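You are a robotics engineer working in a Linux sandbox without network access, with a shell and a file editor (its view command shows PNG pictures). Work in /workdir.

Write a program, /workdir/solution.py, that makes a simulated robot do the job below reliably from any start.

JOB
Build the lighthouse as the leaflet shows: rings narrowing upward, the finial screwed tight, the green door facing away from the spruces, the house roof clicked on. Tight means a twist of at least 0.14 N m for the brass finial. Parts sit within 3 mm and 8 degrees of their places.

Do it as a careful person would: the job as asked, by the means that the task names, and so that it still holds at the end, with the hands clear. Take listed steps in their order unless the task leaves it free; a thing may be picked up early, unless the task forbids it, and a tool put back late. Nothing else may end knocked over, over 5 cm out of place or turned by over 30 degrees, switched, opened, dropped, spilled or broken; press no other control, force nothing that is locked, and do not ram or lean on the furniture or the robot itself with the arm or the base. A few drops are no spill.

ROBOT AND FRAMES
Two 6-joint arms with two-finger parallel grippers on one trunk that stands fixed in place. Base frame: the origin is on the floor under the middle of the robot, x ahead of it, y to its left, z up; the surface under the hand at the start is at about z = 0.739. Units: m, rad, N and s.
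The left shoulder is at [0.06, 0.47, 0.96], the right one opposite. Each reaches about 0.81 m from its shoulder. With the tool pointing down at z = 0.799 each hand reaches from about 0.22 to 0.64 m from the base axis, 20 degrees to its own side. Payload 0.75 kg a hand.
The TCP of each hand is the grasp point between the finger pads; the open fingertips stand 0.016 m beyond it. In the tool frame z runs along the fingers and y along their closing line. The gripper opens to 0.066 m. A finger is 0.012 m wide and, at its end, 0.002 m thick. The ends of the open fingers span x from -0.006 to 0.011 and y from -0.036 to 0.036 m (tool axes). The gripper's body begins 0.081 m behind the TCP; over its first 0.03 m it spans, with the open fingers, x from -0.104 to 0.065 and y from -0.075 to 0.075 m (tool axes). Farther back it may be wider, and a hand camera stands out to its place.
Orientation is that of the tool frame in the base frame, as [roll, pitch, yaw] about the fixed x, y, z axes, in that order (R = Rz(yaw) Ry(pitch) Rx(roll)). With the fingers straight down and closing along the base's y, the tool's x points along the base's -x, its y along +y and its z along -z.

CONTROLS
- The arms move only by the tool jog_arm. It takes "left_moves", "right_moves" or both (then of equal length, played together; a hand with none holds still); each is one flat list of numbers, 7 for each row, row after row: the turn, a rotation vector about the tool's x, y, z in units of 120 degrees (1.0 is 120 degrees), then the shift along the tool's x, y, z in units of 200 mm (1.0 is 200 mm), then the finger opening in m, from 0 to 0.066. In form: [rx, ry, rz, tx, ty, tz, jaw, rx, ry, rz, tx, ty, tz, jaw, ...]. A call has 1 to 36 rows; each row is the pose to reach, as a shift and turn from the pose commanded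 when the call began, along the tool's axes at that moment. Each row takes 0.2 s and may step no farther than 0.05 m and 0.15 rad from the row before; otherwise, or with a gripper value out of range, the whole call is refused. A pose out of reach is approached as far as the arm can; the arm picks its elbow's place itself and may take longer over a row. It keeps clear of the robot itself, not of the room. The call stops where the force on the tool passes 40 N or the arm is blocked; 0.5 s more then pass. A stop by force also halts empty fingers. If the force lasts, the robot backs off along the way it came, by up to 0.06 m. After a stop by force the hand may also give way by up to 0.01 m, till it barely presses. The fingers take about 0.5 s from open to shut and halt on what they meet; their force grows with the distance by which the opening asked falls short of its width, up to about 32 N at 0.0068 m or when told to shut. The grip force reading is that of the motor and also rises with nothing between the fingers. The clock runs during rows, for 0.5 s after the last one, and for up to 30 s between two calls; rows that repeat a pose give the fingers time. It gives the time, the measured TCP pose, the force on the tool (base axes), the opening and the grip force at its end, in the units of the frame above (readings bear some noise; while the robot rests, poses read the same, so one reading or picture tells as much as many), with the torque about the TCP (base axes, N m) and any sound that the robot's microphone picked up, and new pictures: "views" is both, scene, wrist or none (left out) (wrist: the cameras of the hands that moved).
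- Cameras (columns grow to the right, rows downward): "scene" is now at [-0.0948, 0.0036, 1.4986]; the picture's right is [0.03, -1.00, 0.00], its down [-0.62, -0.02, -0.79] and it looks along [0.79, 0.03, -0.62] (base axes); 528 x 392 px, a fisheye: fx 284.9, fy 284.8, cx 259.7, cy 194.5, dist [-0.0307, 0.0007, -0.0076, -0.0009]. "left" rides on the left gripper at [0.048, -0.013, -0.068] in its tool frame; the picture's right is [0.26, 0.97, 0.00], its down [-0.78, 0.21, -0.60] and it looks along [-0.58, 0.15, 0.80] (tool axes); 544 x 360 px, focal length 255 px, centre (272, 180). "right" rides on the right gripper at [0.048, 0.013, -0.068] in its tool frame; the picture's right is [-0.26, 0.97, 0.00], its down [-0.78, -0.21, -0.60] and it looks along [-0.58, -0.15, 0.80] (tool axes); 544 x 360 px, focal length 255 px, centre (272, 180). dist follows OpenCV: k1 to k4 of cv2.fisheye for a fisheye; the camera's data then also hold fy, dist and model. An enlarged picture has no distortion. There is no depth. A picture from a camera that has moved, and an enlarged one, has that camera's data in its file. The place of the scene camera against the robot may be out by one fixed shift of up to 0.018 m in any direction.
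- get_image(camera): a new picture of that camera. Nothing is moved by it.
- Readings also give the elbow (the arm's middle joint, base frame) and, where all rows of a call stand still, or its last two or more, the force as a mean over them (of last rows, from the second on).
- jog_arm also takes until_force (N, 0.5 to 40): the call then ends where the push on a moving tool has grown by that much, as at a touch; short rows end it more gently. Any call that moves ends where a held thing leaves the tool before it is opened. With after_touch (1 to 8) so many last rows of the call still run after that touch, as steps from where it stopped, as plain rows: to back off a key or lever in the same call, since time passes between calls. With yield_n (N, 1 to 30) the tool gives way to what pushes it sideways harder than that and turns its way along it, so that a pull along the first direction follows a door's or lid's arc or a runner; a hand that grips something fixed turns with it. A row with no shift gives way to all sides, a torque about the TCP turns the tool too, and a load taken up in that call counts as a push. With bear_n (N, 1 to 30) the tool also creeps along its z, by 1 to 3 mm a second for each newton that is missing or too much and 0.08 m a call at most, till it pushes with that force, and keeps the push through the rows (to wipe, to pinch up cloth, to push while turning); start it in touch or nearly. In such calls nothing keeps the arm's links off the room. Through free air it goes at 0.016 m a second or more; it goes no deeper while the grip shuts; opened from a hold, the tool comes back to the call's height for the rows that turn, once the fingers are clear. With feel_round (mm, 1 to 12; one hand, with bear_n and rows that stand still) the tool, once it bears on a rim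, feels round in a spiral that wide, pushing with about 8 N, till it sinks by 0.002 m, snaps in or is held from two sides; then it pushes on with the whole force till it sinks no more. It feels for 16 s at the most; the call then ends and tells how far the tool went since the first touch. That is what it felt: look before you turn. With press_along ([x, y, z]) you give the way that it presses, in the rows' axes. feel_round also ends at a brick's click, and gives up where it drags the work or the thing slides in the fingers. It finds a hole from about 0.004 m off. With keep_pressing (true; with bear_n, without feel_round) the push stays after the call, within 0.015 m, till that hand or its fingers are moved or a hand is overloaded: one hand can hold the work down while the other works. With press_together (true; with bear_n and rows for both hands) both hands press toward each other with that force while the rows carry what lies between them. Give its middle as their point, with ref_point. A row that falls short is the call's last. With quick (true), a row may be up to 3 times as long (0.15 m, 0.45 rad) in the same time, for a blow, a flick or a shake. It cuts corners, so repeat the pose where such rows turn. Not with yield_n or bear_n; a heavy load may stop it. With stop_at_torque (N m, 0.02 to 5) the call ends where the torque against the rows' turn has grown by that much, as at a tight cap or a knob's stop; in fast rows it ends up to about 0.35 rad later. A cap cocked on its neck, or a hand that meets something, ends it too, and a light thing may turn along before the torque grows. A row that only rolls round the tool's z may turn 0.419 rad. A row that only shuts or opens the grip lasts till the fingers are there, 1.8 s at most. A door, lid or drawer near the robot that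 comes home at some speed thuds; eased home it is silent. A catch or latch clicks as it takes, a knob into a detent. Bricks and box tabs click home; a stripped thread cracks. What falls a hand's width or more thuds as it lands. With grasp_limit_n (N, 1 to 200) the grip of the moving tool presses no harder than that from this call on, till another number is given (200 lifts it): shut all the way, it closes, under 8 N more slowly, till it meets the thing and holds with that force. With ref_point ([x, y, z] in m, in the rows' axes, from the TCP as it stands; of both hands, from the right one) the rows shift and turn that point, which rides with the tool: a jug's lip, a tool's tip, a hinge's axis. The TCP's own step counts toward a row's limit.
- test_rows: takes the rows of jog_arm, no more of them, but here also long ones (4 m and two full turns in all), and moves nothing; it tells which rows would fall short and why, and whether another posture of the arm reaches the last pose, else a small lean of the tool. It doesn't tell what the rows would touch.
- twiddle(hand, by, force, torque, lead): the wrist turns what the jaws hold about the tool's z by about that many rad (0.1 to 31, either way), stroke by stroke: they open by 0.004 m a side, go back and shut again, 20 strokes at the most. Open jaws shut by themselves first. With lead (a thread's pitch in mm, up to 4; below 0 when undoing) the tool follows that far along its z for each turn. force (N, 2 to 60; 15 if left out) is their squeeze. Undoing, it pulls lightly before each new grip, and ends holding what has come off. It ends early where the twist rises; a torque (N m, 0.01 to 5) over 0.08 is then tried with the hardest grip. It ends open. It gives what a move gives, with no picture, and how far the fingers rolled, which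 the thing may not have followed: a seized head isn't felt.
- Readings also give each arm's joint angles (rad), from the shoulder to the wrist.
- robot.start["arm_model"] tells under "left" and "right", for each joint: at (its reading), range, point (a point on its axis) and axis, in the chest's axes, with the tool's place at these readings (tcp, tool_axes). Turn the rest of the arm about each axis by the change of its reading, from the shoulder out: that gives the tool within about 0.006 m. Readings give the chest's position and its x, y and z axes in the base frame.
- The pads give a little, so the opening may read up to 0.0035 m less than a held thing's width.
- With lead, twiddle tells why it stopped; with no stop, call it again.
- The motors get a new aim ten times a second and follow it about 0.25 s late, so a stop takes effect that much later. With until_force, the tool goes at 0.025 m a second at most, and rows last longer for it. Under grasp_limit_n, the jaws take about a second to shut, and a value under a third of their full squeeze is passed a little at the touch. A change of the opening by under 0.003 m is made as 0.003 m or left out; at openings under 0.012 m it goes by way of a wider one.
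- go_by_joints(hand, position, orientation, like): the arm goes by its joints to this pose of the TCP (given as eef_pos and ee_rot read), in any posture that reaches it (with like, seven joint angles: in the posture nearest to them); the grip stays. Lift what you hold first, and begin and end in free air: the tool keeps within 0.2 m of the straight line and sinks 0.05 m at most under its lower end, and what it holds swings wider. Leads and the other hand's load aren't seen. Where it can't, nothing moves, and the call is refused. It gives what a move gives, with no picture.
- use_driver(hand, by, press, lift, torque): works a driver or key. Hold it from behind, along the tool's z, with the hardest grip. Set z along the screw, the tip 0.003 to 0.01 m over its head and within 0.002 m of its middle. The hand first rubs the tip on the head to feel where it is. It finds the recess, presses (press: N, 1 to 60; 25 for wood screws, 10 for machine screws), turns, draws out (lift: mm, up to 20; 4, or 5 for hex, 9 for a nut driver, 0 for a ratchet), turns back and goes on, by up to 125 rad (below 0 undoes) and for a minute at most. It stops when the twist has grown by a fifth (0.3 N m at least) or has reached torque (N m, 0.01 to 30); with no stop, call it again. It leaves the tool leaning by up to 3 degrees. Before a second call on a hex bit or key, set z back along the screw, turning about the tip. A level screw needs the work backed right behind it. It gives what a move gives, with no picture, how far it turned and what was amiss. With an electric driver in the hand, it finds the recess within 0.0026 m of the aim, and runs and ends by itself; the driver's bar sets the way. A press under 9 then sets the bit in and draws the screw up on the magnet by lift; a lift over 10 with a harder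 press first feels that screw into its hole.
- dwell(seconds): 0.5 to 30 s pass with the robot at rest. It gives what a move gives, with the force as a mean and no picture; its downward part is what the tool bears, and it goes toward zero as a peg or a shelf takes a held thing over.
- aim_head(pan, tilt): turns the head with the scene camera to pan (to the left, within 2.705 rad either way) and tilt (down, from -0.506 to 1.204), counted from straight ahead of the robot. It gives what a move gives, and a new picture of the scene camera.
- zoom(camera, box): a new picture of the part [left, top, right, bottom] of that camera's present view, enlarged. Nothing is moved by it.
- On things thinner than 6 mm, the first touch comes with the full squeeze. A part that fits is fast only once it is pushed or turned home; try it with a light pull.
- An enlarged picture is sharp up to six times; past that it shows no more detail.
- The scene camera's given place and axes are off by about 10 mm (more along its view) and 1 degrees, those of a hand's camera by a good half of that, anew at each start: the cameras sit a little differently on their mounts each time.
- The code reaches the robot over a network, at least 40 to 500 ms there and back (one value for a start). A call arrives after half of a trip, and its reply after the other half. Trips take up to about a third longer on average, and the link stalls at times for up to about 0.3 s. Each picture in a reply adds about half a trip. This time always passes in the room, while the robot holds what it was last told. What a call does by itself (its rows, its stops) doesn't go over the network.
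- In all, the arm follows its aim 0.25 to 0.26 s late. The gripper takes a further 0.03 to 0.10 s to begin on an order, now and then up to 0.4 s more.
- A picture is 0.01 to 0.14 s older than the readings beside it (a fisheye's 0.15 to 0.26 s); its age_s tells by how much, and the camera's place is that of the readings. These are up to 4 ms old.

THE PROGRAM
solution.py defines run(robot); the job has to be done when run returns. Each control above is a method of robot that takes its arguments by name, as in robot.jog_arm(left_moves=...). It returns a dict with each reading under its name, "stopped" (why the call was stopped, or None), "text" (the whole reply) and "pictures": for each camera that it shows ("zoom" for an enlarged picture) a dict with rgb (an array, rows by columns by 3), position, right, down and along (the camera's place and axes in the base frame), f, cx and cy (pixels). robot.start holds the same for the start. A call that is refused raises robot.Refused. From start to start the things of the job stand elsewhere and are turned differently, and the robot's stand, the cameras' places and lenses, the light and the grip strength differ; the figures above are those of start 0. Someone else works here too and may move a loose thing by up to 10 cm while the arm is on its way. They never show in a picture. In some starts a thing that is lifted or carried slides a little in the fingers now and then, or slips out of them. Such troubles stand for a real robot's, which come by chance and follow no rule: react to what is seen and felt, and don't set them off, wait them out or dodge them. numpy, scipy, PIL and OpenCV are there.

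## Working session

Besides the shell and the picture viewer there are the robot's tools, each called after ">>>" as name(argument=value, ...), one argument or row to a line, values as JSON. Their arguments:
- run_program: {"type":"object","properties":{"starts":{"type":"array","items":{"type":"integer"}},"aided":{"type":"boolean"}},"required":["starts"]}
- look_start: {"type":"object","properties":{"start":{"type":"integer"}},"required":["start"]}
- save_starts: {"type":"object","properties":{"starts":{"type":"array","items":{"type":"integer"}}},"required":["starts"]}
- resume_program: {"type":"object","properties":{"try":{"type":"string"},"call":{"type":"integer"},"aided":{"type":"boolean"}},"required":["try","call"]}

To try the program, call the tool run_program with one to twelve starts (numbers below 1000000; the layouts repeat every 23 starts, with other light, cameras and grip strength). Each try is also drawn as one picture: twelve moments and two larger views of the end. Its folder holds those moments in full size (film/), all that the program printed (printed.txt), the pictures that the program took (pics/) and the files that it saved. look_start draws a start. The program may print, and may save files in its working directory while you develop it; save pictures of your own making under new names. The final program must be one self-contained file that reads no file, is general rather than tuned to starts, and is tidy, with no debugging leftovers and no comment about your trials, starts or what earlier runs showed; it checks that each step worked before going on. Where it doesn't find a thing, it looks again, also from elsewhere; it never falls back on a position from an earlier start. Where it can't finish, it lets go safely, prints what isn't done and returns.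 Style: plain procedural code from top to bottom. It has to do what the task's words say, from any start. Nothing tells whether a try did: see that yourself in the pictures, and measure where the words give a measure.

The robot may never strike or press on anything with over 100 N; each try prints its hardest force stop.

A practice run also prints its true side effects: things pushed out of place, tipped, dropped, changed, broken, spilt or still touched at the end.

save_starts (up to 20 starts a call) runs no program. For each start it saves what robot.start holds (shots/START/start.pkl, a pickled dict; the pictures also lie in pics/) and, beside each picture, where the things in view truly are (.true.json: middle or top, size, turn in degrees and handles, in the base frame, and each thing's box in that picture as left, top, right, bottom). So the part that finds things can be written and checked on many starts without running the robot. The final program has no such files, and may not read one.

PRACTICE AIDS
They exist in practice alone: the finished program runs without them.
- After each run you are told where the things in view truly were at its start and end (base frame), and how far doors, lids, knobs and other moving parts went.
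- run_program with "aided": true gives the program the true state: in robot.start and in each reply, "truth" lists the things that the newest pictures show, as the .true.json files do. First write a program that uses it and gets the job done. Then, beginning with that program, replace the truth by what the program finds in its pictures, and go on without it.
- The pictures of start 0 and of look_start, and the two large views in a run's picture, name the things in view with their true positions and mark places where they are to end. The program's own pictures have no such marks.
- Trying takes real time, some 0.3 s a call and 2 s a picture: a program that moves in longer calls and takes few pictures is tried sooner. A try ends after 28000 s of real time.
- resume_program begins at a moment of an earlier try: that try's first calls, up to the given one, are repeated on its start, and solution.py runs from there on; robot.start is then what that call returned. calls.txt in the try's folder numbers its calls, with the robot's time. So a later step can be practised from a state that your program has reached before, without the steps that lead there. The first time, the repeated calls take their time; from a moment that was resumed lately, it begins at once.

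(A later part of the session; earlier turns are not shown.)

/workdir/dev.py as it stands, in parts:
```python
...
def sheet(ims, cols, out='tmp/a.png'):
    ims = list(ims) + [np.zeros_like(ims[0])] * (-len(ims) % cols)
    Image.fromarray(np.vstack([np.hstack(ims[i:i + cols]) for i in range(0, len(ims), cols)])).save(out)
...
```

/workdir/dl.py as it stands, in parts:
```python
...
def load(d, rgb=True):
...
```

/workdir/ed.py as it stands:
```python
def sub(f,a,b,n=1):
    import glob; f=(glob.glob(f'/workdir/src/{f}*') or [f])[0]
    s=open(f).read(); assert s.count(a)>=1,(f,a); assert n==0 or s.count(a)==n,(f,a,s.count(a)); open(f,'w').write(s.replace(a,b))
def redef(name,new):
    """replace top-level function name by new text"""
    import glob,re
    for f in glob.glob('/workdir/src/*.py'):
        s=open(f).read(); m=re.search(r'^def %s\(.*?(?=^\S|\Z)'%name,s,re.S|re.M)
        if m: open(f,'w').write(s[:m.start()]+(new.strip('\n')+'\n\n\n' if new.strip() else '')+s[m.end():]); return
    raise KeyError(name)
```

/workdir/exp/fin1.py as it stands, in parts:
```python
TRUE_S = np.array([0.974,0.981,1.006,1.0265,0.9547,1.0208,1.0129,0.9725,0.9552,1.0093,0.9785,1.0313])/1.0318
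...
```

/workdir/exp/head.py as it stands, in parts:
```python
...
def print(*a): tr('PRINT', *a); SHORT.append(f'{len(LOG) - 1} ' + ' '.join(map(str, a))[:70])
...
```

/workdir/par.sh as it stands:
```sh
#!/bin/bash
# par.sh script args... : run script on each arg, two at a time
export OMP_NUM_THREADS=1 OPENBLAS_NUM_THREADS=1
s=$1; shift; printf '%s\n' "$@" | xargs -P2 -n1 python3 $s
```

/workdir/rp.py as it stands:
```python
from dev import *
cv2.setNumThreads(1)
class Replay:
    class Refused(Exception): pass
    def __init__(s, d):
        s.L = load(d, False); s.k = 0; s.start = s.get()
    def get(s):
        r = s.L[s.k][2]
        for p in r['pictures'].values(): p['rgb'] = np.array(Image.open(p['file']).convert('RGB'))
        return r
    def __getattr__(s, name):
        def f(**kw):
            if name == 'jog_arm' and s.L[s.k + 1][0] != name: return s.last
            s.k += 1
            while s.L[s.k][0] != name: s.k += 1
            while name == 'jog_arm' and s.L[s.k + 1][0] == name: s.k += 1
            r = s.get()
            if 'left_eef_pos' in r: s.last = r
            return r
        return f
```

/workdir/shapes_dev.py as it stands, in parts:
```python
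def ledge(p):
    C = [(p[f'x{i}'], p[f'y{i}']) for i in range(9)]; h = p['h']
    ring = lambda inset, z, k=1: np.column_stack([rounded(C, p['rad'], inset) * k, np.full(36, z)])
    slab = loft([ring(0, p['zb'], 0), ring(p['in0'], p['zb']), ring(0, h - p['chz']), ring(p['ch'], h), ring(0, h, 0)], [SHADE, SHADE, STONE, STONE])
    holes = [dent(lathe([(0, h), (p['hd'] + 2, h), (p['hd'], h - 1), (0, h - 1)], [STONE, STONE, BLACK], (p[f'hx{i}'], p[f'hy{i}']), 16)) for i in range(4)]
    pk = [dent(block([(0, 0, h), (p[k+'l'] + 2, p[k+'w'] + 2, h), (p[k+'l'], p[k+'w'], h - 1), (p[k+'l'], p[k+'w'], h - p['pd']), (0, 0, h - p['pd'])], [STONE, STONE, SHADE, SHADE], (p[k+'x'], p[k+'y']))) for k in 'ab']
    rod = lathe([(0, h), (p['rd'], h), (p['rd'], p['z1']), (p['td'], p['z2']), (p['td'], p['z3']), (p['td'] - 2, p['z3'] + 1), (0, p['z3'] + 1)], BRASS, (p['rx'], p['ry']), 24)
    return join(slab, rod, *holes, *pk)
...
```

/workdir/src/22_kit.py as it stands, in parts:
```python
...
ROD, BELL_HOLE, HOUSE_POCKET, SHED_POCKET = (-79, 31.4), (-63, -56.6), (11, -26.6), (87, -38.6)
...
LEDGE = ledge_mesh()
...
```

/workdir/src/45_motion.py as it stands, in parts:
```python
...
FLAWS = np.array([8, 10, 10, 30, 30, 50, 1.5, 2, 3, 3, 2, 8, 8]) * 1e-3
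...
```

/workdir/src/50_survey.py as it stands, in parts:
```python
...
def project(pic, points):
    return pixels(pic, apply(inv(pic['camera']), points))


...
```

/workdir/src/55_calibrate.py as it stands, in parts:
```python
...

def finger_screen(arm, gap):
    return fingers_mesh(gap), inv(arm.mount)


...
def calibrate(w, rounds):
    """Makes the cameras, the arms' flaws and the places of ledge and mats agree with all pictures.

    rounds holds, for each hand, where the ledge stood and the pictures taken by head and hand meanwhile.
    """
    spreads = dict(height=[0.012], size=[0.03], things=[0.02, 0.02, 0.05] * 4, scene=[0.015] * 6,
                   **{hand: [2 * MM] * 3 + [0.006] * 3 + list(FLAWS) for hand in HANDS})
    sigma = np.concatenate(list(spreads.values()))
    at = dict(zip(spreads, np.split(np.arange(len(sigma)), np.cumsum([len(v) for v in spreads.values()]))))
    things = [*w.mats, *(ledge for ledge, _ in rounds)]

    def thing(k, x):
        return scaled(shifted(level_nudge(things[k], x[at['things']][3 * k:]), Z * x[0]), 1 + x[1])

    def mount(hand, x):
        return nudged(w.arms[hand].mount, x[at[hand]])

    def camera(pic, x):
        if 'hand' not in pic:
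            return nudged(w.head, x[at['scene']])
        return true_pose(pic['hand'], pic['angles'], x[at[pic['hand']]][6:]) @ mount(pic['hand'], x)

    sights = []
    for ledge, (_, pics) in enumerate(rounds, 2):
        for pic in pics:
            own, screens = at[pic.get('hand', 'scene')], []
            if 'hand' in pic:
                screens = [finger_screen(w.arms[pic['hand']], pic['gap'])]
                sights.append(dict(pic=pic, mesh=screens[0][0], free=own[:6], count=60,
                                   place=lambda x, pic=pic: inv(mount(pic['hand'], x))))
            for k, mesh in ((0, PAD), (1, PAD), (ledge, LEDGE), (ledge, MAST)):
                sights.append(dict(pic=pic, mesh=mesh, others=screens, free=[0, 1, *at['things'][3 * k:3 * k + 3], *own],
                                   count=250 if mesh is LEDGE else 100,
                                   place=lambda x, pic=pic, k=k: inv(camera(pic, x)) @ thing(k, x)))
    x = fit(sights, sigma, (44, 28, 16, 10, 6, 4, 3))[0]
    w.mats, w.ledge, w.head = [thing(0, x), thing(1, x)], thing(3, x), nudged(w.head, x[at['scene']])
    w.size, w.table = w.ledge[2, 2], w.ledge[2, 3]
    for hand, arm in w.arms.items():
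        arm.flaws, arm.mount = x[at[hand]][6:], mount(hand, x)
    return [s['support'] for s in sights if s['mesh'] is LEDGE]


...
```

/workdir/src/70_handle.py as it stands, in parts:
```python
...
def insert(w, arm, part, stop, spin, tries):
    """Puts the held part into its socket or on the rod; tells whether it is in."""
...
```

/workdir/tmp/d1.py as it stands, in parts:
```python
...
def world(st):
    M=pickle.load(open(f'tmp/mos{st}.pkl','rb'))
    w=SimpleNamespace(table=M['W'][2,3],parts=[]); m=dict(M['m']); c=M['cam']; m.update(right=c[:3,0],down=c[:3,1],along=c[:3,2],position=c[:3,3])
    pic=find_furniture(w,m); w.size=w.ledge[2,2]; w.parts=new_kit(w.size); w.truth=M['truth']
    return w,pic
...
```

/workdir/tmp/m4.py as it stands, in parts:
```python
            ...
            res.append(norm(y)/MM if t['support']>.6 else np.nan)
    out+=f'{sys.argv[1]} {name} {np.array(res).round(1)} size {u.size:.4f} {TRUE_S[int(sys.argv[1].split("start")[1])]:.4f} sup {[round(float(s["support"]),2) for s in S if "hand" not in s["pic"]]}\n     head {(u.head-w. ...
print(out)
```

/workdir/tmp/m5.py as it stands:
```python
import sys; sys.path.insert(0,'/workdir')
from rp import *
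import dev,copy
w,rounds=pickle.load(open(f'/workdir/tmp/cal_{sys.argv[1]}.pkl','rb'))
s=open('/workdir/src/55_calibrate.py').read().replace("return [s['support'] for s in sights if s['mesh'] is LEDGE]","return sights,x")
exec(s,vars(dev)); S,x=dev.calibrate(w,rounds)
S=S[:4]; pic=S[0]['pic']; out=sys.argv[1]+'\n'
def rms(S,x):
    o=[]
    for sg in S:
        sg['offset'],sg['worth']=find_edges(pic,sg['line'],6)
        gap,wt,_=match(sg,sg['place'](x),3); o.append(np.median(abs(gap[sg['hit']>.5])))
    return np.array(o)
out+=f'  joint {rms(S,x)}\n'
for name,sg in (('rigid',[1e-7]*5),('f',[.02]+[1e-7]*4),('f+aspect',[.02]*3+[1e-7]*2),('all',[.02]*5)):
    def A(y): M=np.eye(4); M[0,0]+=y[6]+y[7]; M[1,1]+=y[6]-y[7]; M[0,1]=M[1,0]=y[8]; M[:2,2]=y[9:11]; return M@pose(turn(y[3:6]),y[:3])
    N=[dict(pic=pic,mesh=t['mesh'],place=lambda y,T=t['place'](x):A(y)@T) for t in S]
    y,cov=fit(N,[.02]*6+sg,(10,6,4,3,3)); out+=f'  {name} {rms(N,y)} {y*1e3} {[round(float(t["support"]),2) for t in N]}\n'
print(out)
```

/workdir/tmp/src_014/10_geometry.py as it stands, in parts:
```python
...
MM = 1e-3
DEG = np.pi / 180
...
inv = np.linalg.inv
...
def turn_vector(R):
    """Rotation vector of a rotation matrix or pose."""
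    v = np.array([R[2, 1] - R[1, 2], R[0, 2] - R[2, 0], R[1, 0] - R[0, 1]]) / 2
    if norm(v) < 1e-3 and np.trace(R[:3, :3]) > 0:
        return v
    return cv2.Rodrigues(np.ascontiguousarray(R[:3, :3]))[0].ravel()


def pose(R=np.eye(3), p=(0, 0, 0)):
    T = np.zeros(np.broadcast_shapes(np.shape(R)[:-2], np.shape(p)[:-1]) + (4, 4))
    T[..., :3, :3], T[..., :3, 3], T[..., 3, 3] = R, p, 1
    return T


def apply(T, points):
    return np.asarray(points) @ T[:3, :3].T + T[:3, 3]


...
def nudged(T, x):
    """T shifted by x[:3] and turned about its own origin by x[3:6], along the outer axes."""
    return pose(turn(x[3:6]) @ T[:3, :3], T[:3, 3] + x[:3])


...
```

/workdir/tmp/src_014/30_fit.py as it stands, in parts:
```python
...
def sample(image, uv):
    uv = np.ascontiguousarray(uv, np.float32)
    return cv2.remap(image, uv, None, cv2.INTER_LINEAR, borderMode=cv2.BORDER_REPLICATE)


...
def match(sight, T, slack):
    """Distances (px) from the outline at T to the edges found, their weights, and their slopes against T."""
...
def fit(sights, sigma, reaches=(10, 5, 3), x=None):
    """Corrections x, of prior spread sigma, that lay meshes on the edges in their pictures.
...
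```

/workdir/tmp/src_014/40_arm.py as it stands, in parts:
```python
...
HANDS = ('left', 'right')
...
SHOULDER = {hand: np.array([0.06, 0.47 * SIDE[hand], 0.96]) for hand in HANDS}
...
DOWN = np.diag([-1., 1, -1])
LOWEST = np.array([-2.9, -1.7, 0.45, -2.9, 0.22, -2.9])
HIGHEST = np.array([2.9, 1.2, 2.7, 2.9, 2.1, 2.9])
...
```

```bash
cd /workdir && python3 - <<'E'
for f in ('tmp/m4.py','tmp/m5.py'):
    s=open(f).read()
    s=s.replace('''"return [s['support'] for s in sights if s['mesh'] is LEDGE]","return sights,x"''','''"    w.mats, w.ledge, w.head = ","    return sights,x\\n    _ = "''')
    s=s.replace('''size {u.size:.4f} {TRUE_S[int(sys.argv[1].split("start")[1])]:.4f}''','').replace('''\\n     head {(u.head-w.head)[:3,3]/MM} {turn_vector(u.head@inv(w.head))/DEG} tilt {u.arms["left"].flaws[10:]*1e3} {u.arms["right"].flaws[10:]*1e3}''','')
    open(f,'w').write(s)
E
./par.sh tmp/m5.py 014_start0 014_start7 015_start1 015_start11 015_start6 015_start8;./par.sh tmp/m4.py 014_start0 014_start7 015_start1 015_start11 015_start6 015_start8
```

```text
014_start0
  joint [0.73 0.6  0.32 0.43]
  rigid [0.8  0.63 0.31 0.42] [-0.21 -0.18  0.   -0.14  0.18  0.07 -0.   -0.   -0.   -0.   -0.  ] [0.67, 0.85, 0.96, 0.99]
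  f [0.8  0.57 0.31 0.41] [-0.1   0.51 -4.11  0.63  0.07  0.07 -4.4  -0.   -0.   -0.   -0.  ] [0.67, 0.85, 0.96, 0.99]
  f+aspect [0.7  0.55 0.3  0.42] [-0.42 -2.42 -0.42 -2.62  0.28  0.8   1.25 -1.57 -0.87 -0.   -0.  ] [0.67, 0.85, 0.96, 0.99]
  all [0.19 0.24 0.27 0.25] [  3.78  -3.04   9.5   -4.51   6.35  -0.08  11.22  -1.86   0.38 -10.9   -1.19] [0.68, 0.85, 0.96, 0.99]

014_start7
  joint [0.37 0.51 0.37 0.35]
  rigid [0.38 0.52 0.35 0.27] [-0.3  -0.07 -0.06 -0.07  0.24 -0.02 -0.    0.    0.    0.    0.  ] [0.64, 0.85, 0.95, 0.99]
  f [0.34 0.51 0.38 0.26] [-0.07  0.47 -7.18  0.59  0.01 -0.   -7.83  0.    0.    0.    0.  ] [0.64, 0.85, 0.95, 0.99]
  f+aspect [0.37 0.59 0.38 0.21] [  0.68   3.38 -10.49   3.82  -0.7   -0.59 -12.98   1.76   0.69   0.     0.  ] [0.64, 0.85, 0.95, 0.99]
  all [0.17 0.43 0.34 0.17] [-3.75  0.87  0.46 -4.48 -5.02 -0.25  0.16  0.9   0.26  9.59 -5.48] [0.64, 0.85, 0.95, 0.99]

015_start1
  joint [0.77 0.57 0.39 0.51]
  rigid [0.73 0.57 0.37 0.56] [-0.32 -0.04 -0.   -0.06  0.27 -0.05 -0.   -0.   -0.   -0.    0.  ] [0.68, 0.83, 0.93, 0.99]
  f [0.79 0.48 0.39 0.55] [-0.5   0.84 -8.4   0.92  0.45 -0.04 -8.9   0.   -0.   -0.    0.  ] [0.68, 0.83, 0.93, 0.99]
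  f+aspect [0.78 0.45 0.39 0.51] [ -0.69   2.3  -11.72   2.51   0.6    0.04 -13.     0.57  -0.13  -0.     0.  ] [0.68, 0.83, 0.93, 0.99]
  all [0.44 0.27 0.23 0.1 ] [  5.64  -1.34   2.12  -1.     4.24   0.45   2.59  -0.6   -0.29 -10.53   0.44] [0.68, 0.83, 0.93, 0.99]

015_start11
  joint [0.34 1.59 0.49 0.56]
  rigid [0.36 1.54 0.47 0.63] [ 0.16  0.51  0.15  0.52 -0.15 -0.04  0.   -0.    0.    0.    0.  ] [0.72, 0.72, 0.91, 0.99]
  f [0.4  1.1  0.47 0.41] [-0.27 -0.09 15.07 -0.29  0.44 -0.04 16.61 -0.    0.    0.   -0.  ] [0.71, 0.72, 0.92, 0.99]
  f+aspect [0.55 0.97 0.3  0.27] [ 0.46 -8.06 15.35 -8.97 -0.4  -2.28 20.33 -4.37  2.44  0.   -0.  ] [0.71, 0.72, 0.91, 0.99]
  all [0.27 0.33 0.31 0.21] [-3.98 -6.2  -4.53 -7.96 -8.98 -0.7  -1.66 -2.31  1.03 14.16 -1.11] [0.72, 0.73, 0.91, 1.0]

015_start6
  joint [0.24 0.23 0.25 0.17]
  rigid [0.23 0.22 0.24 0.17] [-0.24  0.18  0.04  0.18  0.21 -0.01 -0.    0.   -0.   -0.    0.  ] [0.8, 0.81, 0.96, 0.99]
  f [0.25 0.19 0.25 0.15] [-0.51  0.81 -5.17  0.91  0.47 -0.02 -5.74  0.   -0.   -0.    0.  ] [0.8, 0.81, 0.96, 1.0]
  f+aspect [0.25 0.23 0.24 0.12] [-0.66  0.85 -3.71  0.94  0.57  0.44 -4.29  0.15 -0.47 -0.    0.  ] [0.8, 0.81, 0.96, 1.0]
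  all [0.1  0.21 0.18 0.09] [ 2.15 -1.7   5.02 -1.58  2.58  0.49  6.05 -0.65 -0.39 -5.28  0.36] [0.8, 0.81, 0.96, 0.99]

015_start8
  joint [0.17 0.25 0.28 0.23]
  rigid [0.18 0.25 0.27 0.23] [ 0.13 -0.   -0.03  0.02 -0.11 -0.01  0.   -0.    0.    0.   -0.  ] [0.88, 0.85, 0.94, 0.98]
  f [0.2  0.25 0.27 0.23] [ 0.17 -0.31  2.6  -0.32 -0.15 -0.02  2.79 -0.    0.    0.   -0.  ] [0.88, 0.85, 0.94, 0.98]
  f+aspect [0.18 0.18 0.28 0.2 ] [ 1.27 -5.85  9.05 -6.3  -1.08 -0.17 12.32 -2.48  0.22  0.   -0.  ] [0.88, 0.85, 0.95, 0.98]
  all [0.15 0.18 0.27 0.22] [-0.61 -2.96  1.27 -2.02 -1.71 -0.52  3.02 -1.25  0.51  2.63  1.18] [0.88, 0.85, 0.95, 0.98]

014_start7 old [ 1.9  8.   6.2 11.3  4.7  7.9 10.3  6.3 14.7  nan  nan  3.2  nan  1.7  2.7  3.1  2.3  4.2 10.6  4.9  2.4  1.8  nan  nan  0.6  nan]  sup [0.62, 0.8, 0.89, 0.62, 0.8, 0.91]
014_start7 new [ 1.6  7.9 11.1 11.6  4.4  7.9 10.2  6.3  8.1  nan  nan  2.8  nan  1.5  3.7  3.   2.7  4.  10.6  4.7  2.4  1.9  nan  nan  0.4  nan]  sup [0.61, 0.77, 0.92, 0.97, 0.61, 0.77, 0.91, 0.98]

014_start0 old [ 3.   3.1  4.   4.9  3.6  3.9  4.8  6.8  3.5  nan  nan  2.4  nan  3.   2.4 13.4 11.1  6.2  7.4 12.2  6.2  2.2  nan  nan  1.7  nan]  sup [0.62, 0.83, 0.91, 0.62, 0.83, 0.91]
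014_start0 new [ 2.9  3.   4.7  4.9  3.3  3.6  4.8  6.3  3.6  nan  nan  2.3  nan  2.8 11.6 13.3 11.1  6.5  7.4 12.1  6.3  2.1  nan  nan  1.9  nan]  sup [0.61, 0.8, 0.93, 0.97, 0.61, 0.8, 0.92, 0.97]

015_start1 old [ 0.6  4.6  7.1 10.1  9.9  1.9  8.6  3.4  9.8  nan  2.9  7.1  nan  1.   8.8  1.7  4.2  7.1 11.6  1.3  6.1  4.4  nan  1.9  3.9  nan]  sup [0.64, 0.79, 0.88, 0.64, 0.79, 0.88]
015_start1 new [ 0.5  4.5 10.9  9.7  2.9  1.9  7.8  3.4  9.7  nan  2.9  8.1  nan  0.7  8.3  1.7  4.1  7.6 11.3  1.2  5.9  4.3  nan  1.4 10.2  nan]  sup [0.62, 0.79, 0.88, 0.96, 0.62, 0.79, 0.89, 0.96]

015_start11 old [2.5 6.5 1.7 2.2 2.3 4.1 0.5 3.  1.8 nan nan 1.4 nan 2.7 3.  5.8 1.7 4.5 1.5 2.5 1.4 1.6 nan 8.1 1.9 nan]  sup [0.68, 0.66, 0.79, 0.68, 0.66, 0.8]
015_start11 new [ 1.8  6.6  1.3  2.2  2.2  4.2  0.5  2.9  1.6  nan  nan  1.4  nan  1.9  2.9  7.1  1.7  4.8  1.5  6.4  1.3  1.4  nan 10.8  1.   nan]  sup [0.66, 0.55, 0.82, 0.93, 0.66, 0.55, 0.84, 0.92]

015_start6 old [ 0.7  3.   8.2  3.9  5.7  4.4 12.2  4.6  6.2  nan  nan  nan  nan  0.9  5.3  5.8  6.9  3.9  6.3  1.1  4.7  3.7  1.6  nan  5.8  3.8]  sup [0.78, 0.8, 0.92, 0.78, 0.8, 0.91]
015_start6 new [ 0.6  2.9  8.3  9.4  5.9  4.5 11.8  4.6  6.2  nan  nan  nan  nan  0.8  5.2  4.9  7.1  3.7  6.4  1.4  4.9  3.7  1.3  nan  5.6  2. ]  sup [0.78, 0.79, 0.92, 0.99, 0.78, 0.79, 0.91, 0.99]

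015_start8 old [ 1.4  1.5  9.6  6.5  4.4  5.6  3.8  3.9  4.3  2.8  8.4  nan  0.6  1.5 10.3  5.7 11.9  6.9  5.1  7.8  4.3  2.8  nan  nan  2.9  nan]  sup [0.87, 0.84, 0.9, 0.87, 0.84, 0.91]
015_start8 new [ 1.4  1.8 10.2  6.1  4.3  5.7  3.8  4.5  4.1  2.8  8.7  nan  0.5  1.4  9.9  5.7 11.2  6.5  4.9  7.7  4.4  2.8  nan  nan  2.5  nan]  sup [0.87, 0.83, 0.9, 0.96, 0.87, 0.83, 0.9, 0.96]
```

```bash
cd /workdir && python3 - <<'E'
from ed import *
sub('55_',"""scene=[0.015] * 6,
                   **{hand: [2 * MM] * 3 + [0.006] * 3 + list(FLAWS) for hand in HANDS})""","""scene=[0.015] * 6 + LENS_FLAWS,
                   **{hand: [2 * MM] * 3 + [0.01] * 3 + LENS_FLAWS + list(FLAWS) for hand in HANDS})""")
sub('55_',"nudged(w.arms[hand].mount, x[at[hand]])","adjusted(w.arms[hand].mount, x[at[hand]])")
sub('55_',"nudged(w.head, x[at['scene']])","adjusted(w.head, x[at['scene']])",2)
sub('55_',"x[at[pic['hand']]][6:]","x[at[pic['hand']]][9:]")
sub('55_',"x[at[hand]][6:]","x[at[hand]][9:]")
sub('55_',"free=own[:6], count=60","free=own[:9], count=60")
sub('55_',"""

def finger_screen(""","""
LENS_FLAWS = [0.012, 0.012, 0.01]  # spreads of a picture's centre (rad) and scale


def adjusted(camera, x):
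    \"\"\"A camera's pose, nudged by x[:6] and skewed so that it takes in the flaws x[6:9] of its lens.\"\"\"
    return nudged(camera, x) @ pose(np.eye(3) + np.outer(x[6:9], Z))


def finger_screen(""")
E
cat > tmp/m4.py <<'E'
import sys; sys.path.insert(0,'/workdir')
from rp import *
import dev,copy
w,rounds=pickle.load(open(f'/workdir/tmp/cal_{sys.argv[1]}.pkl','rb'))
src=open('/workdir/src/55_calibrate.py').read()
out=''
for name,s in (('old',src.replace('[0.012, 0.012, 0.01]','[1e-6]*3')),('new',src)):
    s=s.replace("    w.mats, w.ledge, w.head = ","    return sights,x,at,cov\n    _ = ").replace("x = fit(sights, sigma, (44, 28, 16, 10, 6, 4, 3))[0]","x,cov = fit(sights, sigma, (44, 28, 16, 10, 6, 4, 3))")
    exec(s,vars(dev)); S,x,at,cov=dev.calibrate(w,rounds); sd=np.sqrt(np.diag(cov))
    out+=f'{sys.argv[1]} {name} size {w.ledge[2,2]*(1+x[1])-TRUE_S[int(sys.argv[1].split("start")[1])]:.4f}\n'
    for c in ('scene','left','right'):
        g=[]
        for sg in S:
            if sg['pic'].get('hand','scene')==c and sg['support']>.3 and len(sg['free'])>9:
                gap,wt,_=match(sg,sg['place'](x),3); g+=list(abs(gap[sg['hit']>.5]))
        out+=f'    {c} {np.percentile(g,[50,80])} lens {x[at[c]][6:9]*1e3} +- {sd[at[c]][6:9]*1e3} flaws {(x[at[c]][9:]*1e3).round(0)}\n'
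print(out)
E
time ./par.sh tmp/m4.py 014_start0 014_start7 015_start1 015_start11 015_start6 015_start8
```

```text
014_start7 old size 0.0001
    scene [0.37 0.79] lens [-0. -0. -0.] +- [0. 0. 0.] flaws []
    left [0.41 0.83] lens [ 0. -0.  0.] +- [0. 0. 0.] flaws [  8. -10.  12. -27. -11.  48.   1.  -2.  -4.   3.  -0.  -6.   4.]
    right [0.35 0.93] lens [-0. -0.  0.] +- [0. 0. 0.] flaws [ -4.  -2.  -8.   1.  19. -28.   0.   0.   2.   1.   1.   0.   5.]
014_start7 new size 0.0001
    scene [0.31 0.66] lens [-10.77   6.82   5.77] +- [1.04 3.86 4.05] flaws []
    left [0.41 0.83] lens [ 2.6  -0.43 -0.19] +- [0.6  0.75 0.51] flaws [  8. -10.  12. -27. -11.  49.   1.  -2.  -4.   3.  -0.  -7.   4.]
    right [0.35 0.93] lens [ 0.29 -1.28  0.43] +- [0.58 0.64 0.49] flaws [ -4.  -1.  -8.   1.  19. -27.   0.   0.   3.   1.   1.   1.   5.]

014_start0 old size 0.0012
    scene [0.44 0.84] lens [ 0.  0. -0.] +- [0. 0. 0.] flaws []
    left [0.26 0.69] lens [-0. -0. -0.] +- [0. 0. 0.] flaws [  6.  -8.  -5. -27. -10. -38.   0.  -2.  -3.  -0.   0.   4.   9.]
    right [0.34 0.82] lens [ 0.  0. -0.] +- [0. 0. 0.] flaws [  6.   1.  -2. -30.  -4. -56.   1.  -2.   1.   1.  -0.  -0.  -1.]
014_start0 new size 0.0013
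    scene [0.28 0.55] lens [11.39 -5.88 -8.09] +- [0.79 3.63 4.52] flaws []
    left [0.26 0.65] lens [-2.4  -1.96 -1.45] +- [0.57 0.73 0.56] flaws [  6.  -8.  -6. -27. -10. -40.  -0.  -2.  -4.  -1.   0.   5.  10.]
    right [0.34 0.82] lens [ 2.18  0.5  -0.85] +- [0.63 0.68 0.47] flaws [  6.   0.  -3. -30.  -4. -55.   1.  -1.  -0.  -1.  -0.  -1.  -0.]

015_start1 old size 0.0010
    scene [0.47 0.86] lens [ 0.  0. -0.] +- [0. 0. 0.] flaws []
    left [0.32 0.79] lens [ 0.  0. -0.] +- [0. 0. 0.] flaws [ -9. -14.  -8.  64.   2.  12.  -0.   1.  -2.  -3.  -0.  11.  15.]
    right [0.34 0.88] lens [0. 0. 0.] +- [0. 0. 0.] flaws [ -6.  -1.   4.  57. -57. -16.   0.  -1.   2.   5.  -0.   8.   0.]
015_start1 new size 0.0009
    scene [0.26 0.61] lens [10.52 -3.35 -2.62] +- [0.85 2.55 3.63] flaws []
    left [0.32 0.79] lens [ 0.97  1.48 -1.14] +- [0.53 0.87 0.52] flaws [ -9. -15.  -8.  64.   2.  13.  -0.   0.  -4.  -4.   0.  12.  16.]
    right [0.34 0.87] lens [3.2  2.68 0.61] +- [0.51 0.71 0.49] flaws [ -6.  -2.   4.  57. -56. -14.   0.  -1.   1.   4.  -0.   7.   0.]

015_start11 old size -0.0026
    scene [0.55 1.26] lens [-0. -0.  0.] +- [0. 0. 0.] flaws []
    left [0.22 0.57] lens [ 0. -0.  0.] +- [0. 0. 0.] flaws [  5.  -3.  -6.   3.  14. -93.  -0.   1.   2.   0.  -0.  -3.   8.]
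    right [0.22 0.65] lens [-0. -0.  0.] +- [0. 0. 0.] flaws [  9.  11. -10. -12.   2. 124.  -0.  -2.  -0.   3.   0.   2.   1.]
015_start11 new size -0.0036
    scene [0.31 0.7 ] lens [-16.38   0.13 -14.9 ] +- [0.67 4.67 5.54] flaws []
    left [0.22 0.59] lens [ 1.04 -0.99  1.24] +- [0.6  0.65 0.53] flaws [  5.  -1.  -6.   3.  14. -93.  -0.   1.   2.   1.  -0.  -5.   7.]
    right [0.23 0.62] lens [-0.26 -1.28  1.31] +- [0.44 0.7  0.68] flaws [  9.  12.  -9. -12.   1. 125.  -0.  -2.   1.   4.   0.   3.  -0.]

015_start6 old size 0.0004
    scene [0.23 0.53] lens [ 0. -0. -0.] +- [0. 0. 0.] flaws []
    left [0.29 0.7 ] lens [-0. -0. -0.] +- [0. 0. 0.] flaws [ 20. -11.   0. -44.  22.  38.   0.  -0.  -2.   1.   0.  -1.   8.]
    right [0.24 0.64] lens [-0.  0. -0.] +- [0. 0. 0.] flaws [ 17.  -4.   5. -35.  -7.  -1.   0.  -1.   2.   2.  -0.  -2.   2.]
015_start6 new size 0.0010
    scene [0.16 0.38] lens [ 4.69 -3.86 -0.06] +- [0.88 2.96 3.54] flaws []
    left [0.28 0.69] lens [-2.54 -1.38 -0.92] +- [0.58 0.78 0.61] flaws [ 20. -11.  -1. -44.  22.  36.   0.  -0.  -2.   0.   0.  -0.   8.]
    right [0.23 0.62] lens [-1.76  2.6  -1.46] +- [0.56 0.69 0.49] flaws [ 16.  -6.   5. -35.  -7.  -3.   0.  -1.   1.   1.  -0.  -2.   3.]

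015_start8 old size 0.0017
    scene [0.22 0.49] lens [-0.  0.  0.] +- [0. 0. 0.] flaws []
    left [0.31 0.72] lens [-0.  0. -0.] +- [0. 0. 0.] flaws [-25.  -3. -18.  80.  26. -39.  -0.  -1.  -4.  -3.  -1.   9.  18.]
    right [0.36 0.74] lens [-0. -0.  0.] +- [0. 0. 0.] flaws [ 23.   6.  -2. -47. -11.  53.  -1.  -1.   1.   1.   1.  -3.   1.]
015_start8 new size 0.0012
    scene [0.22 0.47] lens [-3.49 -0.67 -3.25] +- [1.   3.14 4.54] flaws []
    left [0.3 0.7] lens [ 0.07  1.12 -0.52] +- [0.65 0.64 0.55] flaws [-24.  -4. -18.  79.  27. -38.  -0.  -1.  -4.  -4.  -1.   9.  19.]
    right [0.37 0.75] lens [-0.54 -1.99  0.95] +- [0.44 0.74 0.63] flaws [ 23.   7.  -3. -47. -11.  53.  -1.  -1.   2.   1.   1.  -2.   1.]

real	0m40.652s
user	1m16.335s
sys	0m2.842s
```

```bash
cd /workdir && python3 - <<'E'
from ed import *
sub('55_',"LENS_FLAWS = [0.012, 0.012, 0.01]","LENS_FLAWS = [0.012, 0.008, 0.003]")
sub('40_',"LOWEST = np.array([-2.9, -1.7, 0.45,","LOWEST = np.array([-2.9, -1.7, 0.55,")
E
cat tmp/r1.py; cat tmp/p2.py; python3 tmp/r1.py
```

```text
exec(open('tmp/d1.py').read().split("if __name__")[0])
for st in range(12):
    M=pickle.load(open(f'tmp/mos{st}.pkl','rb')); W=M['W']
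    print(st,np.round(W[:2,3],2),round(np.arctan2(W[1,0],W[0,0])/DEG),np.array([min(norm((apply(W,[a[0]*MM,a[1]*MM,0])-SHOULDER[h])[:2]) for h in HANDS) for a in (ROD,BELL_HOLE,*SPRUCE_HOLES,SHED_POCKET,HOUSE_POCKET)]),np.array([norm((apply(W,[a[0]*MM,a[1]*MM,0])-SHOULDER['right'])[:2]) for a in (BELL_HOLE,*SPRUCE_HOLES,SHED_POCKET,HOUSE_POCKET)]))
exec(open('tmp/d1.py').read().split("if __name__")[0])
st=int(sys.argv[1]); w,pic=world(st); Ts=pickle.load(open(f'tmp/det{st}.pkl','rb'))
for p,T in zip(w.parts,Ts): p.T=T
if w.parts[15].T[2,2]<0: w.parts[15].T=grounded(w,w.parts[15],lookalikes(w.parts[15],w.parts[15].T)[1],pic['camera'][:3,3])[0]
out=[]; t0=time.time()
w.parts[:6]=hardest_first(w,w.parts[:6]); out.append(''.join(p.name[:2] for p in w.parts[:6]))
for p in w.parts:
    t=time.time(); c,ch=plan(w,p); d=''
    for choice,a,b in ch:
        h,k,A=leg_of(p,a,choice); B=leg_of(p,b,choice)[2]; d+=f' g{k//528}{h[0]}{np.arccos(-A[2,2])/DEG:.0f}>{np.arccos(-B[2,2])/DEG:.0f}'+'H'*(b.seat is not None and b.seat is not p)
    up=(b.T-goal_of(w,p))[2,3] if ch else 0
    if c>4 or len(ch)>1 or up>.011: out.append(f'{p.name}(t{np.arccos(min(1,p.T[2,2]))/DEG:.0f}) c{c:.1f}{d}'+(f' up{up*1e3:.0f}' if up else '')+f' {time.time()-t:.0f}s')
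    p.T=goal_of(w,p); p.done=True
print(st,f'{time.time()-t0:.0f}s rod',[round(norm((goal_of(w,p)[:3,3]-SHOULDER[h])[:2]),2).item() for h in HANDS],' | '.join(out))
0 [ 0.47 -0.05] -55 [0.6  0.55 0.64 0.63 0.6  0.54 0.56] [0.55 0.64 0.63 0.6  0.54 0.56]
1 [ 0.47 -0.03] -170 [0.65 0.64 0.56 0.52 0.51 0.56 0.61] [0.68 0.56 0.52 0.51 0.56 0.61]
2 [0.49 0.02] -69 [0.56 0.54 0.65 0.68 0.63 0.58 0.62] [0.63 0.7  0.68 0.63 0.58 0.62]
3 [0.5 0. ] -91 [0.61 0.56 0.68 0.65 0.59 0.56 0.62] [0.66 0.68 0.65 0.59 0.56 0.62]
4 [0.53 0.06] -36 [0.54 0.57 0.63 0.67 0.71 0.69 0.63] [0.66 0.77 0.77 0.75 0.69 0.69]
5 [ 0.48 -0.  ] 2 [0.56 0.54 0.59 0.63 0.68 0.67 0.62] [0.54 0.68 0.71 0.71 0.67 0.62]
6 [ 0.5  -0.02] 93 [0.56 0.64 0.6  0.58 0.57 0.62 0.66] [0.64 0.6  0.64 0.69 0.72 0.66]
7 [ 0.49 -0.02] -86 [0.61 0.57 0.66 0.64 0.59 0.55 0.6 ] [0.63 0.66 0.64 0.59 0.55 0.6 ]
8 [ 0.5  -0.13] -97 [0.63 0.56 0.59 0.56 0.51 0.47 0.53] [0.56 0.59 0.56 0.51 0.47 0.53]
9 [ 0.53 -0.01] -84 [0.63 0.59 0.7  0.67 0.62 0.57 0.63] [0.66 0.7  0.67 0.62 0.57 0.63]
10 [0.57 0.05] 90 [0.66 0.73 0.61 0.59 0.59 0.64 0.68] [0.73 0.7  0.73 0.78 0.81 0.75]
11 [ 0.48 -0.05] -1 [0.56 0.5  0.63 0.67 0.68 0.63 0.58] [0.5  0.64 0.67 0.68 0.63 0.58]
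```

View /workdir/start0/pics/000_scene.png

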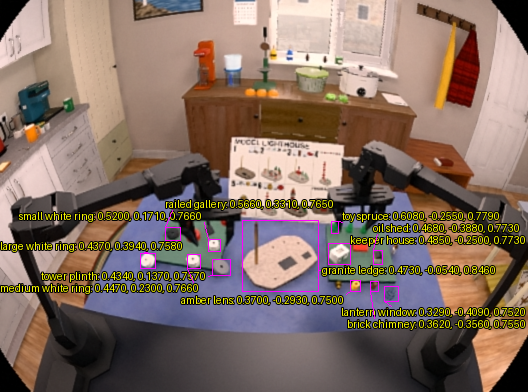

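```bash
cd /workdir && head -20 tmp/d1.py; cat > tmp/t1.py <<'E'
exec(open('tmp/d1.py').read().split("if __name__")[0])
ims=[]
for st in range(12):
    w,pic=world(st); cell=2.5*MM
    points=np.stack(np.meshgrid(np.arange(0.8,0.15,-cell),np.arange(0.6,-0.6,-cell),w.table,indexing='ij'),-1)[:,:,0]
    im=np.clip(sample(cv2.blur(pic['rgb'],(3,3)),project(pic,points)),0,255).astype(np.uint8)
    px=lambda p:(int((0.6-p[1])/cell),int((0.8-p[0])/cell))
    for h in HANDS: cv2.circle(im,px(SHOULDER[h]),int(.545/cell),(255,255,0),1)
    cv2.circle(im,px(apply(w.ledge,np.array([*ROD,0])*MM)),3,(255,0,255),-1); cv2.putText(im,str(st),(3,14),0,.5,(255,255,0),1)
    ims.append(im)
sheet(ims,3)
E
python3 tmp/t1.py
```

```text
exec(open('dev.py').read())
cv2.setNumThreads(1)
NAMES={'tower plinth':'plinth','railed gallery':'gallery','amber lens':'lens','lantern window':'window','lantern dome':'dome','keeper house':'house','brick chimney':'chimney','oil shed':'shed','toy spruce':'spruce'}
def world(st):
    M=pickle.load(open(f'tmp/mos{st}.pkl','rb'))
    w=SimpleNamespace(table=M['W'][2,3],parts=[]); m=dict(M['m']); c=M['cam']; m.update(right=c[:3,0],down=c[:3,1],along=c[:3,2],position=c[:3,3])
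    pic=find_furniture(w,m); w.size=w.ledge[2,2]; w.parts=new_kit(w.size); w.truth=M['truth']
    return w,pic
def report(w,st):
    out=[]
    for p in w.parts:
        if p.T is None: out.append(f'{p.name} MISSING'); continue
        P=apply(p.T,p.shell); c=apply(p.T,(p.shell.min(0)+p.shell.max(0))/2); tilt=np.arccos(np.clip(p.T[2,2],-1,1))/DEG
        ts=[t for t in w.truth if NAMES.get(t['name'],t['name'])==p.name]; e=''
        bad=p.found.support<.72
        if ts:
            t=min(ts,key=lambda t:norm(c-t['centre'])); d=(c-t['centre'])/MM
            if p.name!='spruce' or norm(d)<30: e=f"{np.round(d)} true tilt {t['tilt']}"; bad|=norm(d)>5 or abs(tilt-t['tilt'])>4
        if bad: out.append(f'{p.name} e{p.effort} s{p.found.support:.2f} tilt {tilt:.0f} {e}')
    print(st,' | '.join(out))
```

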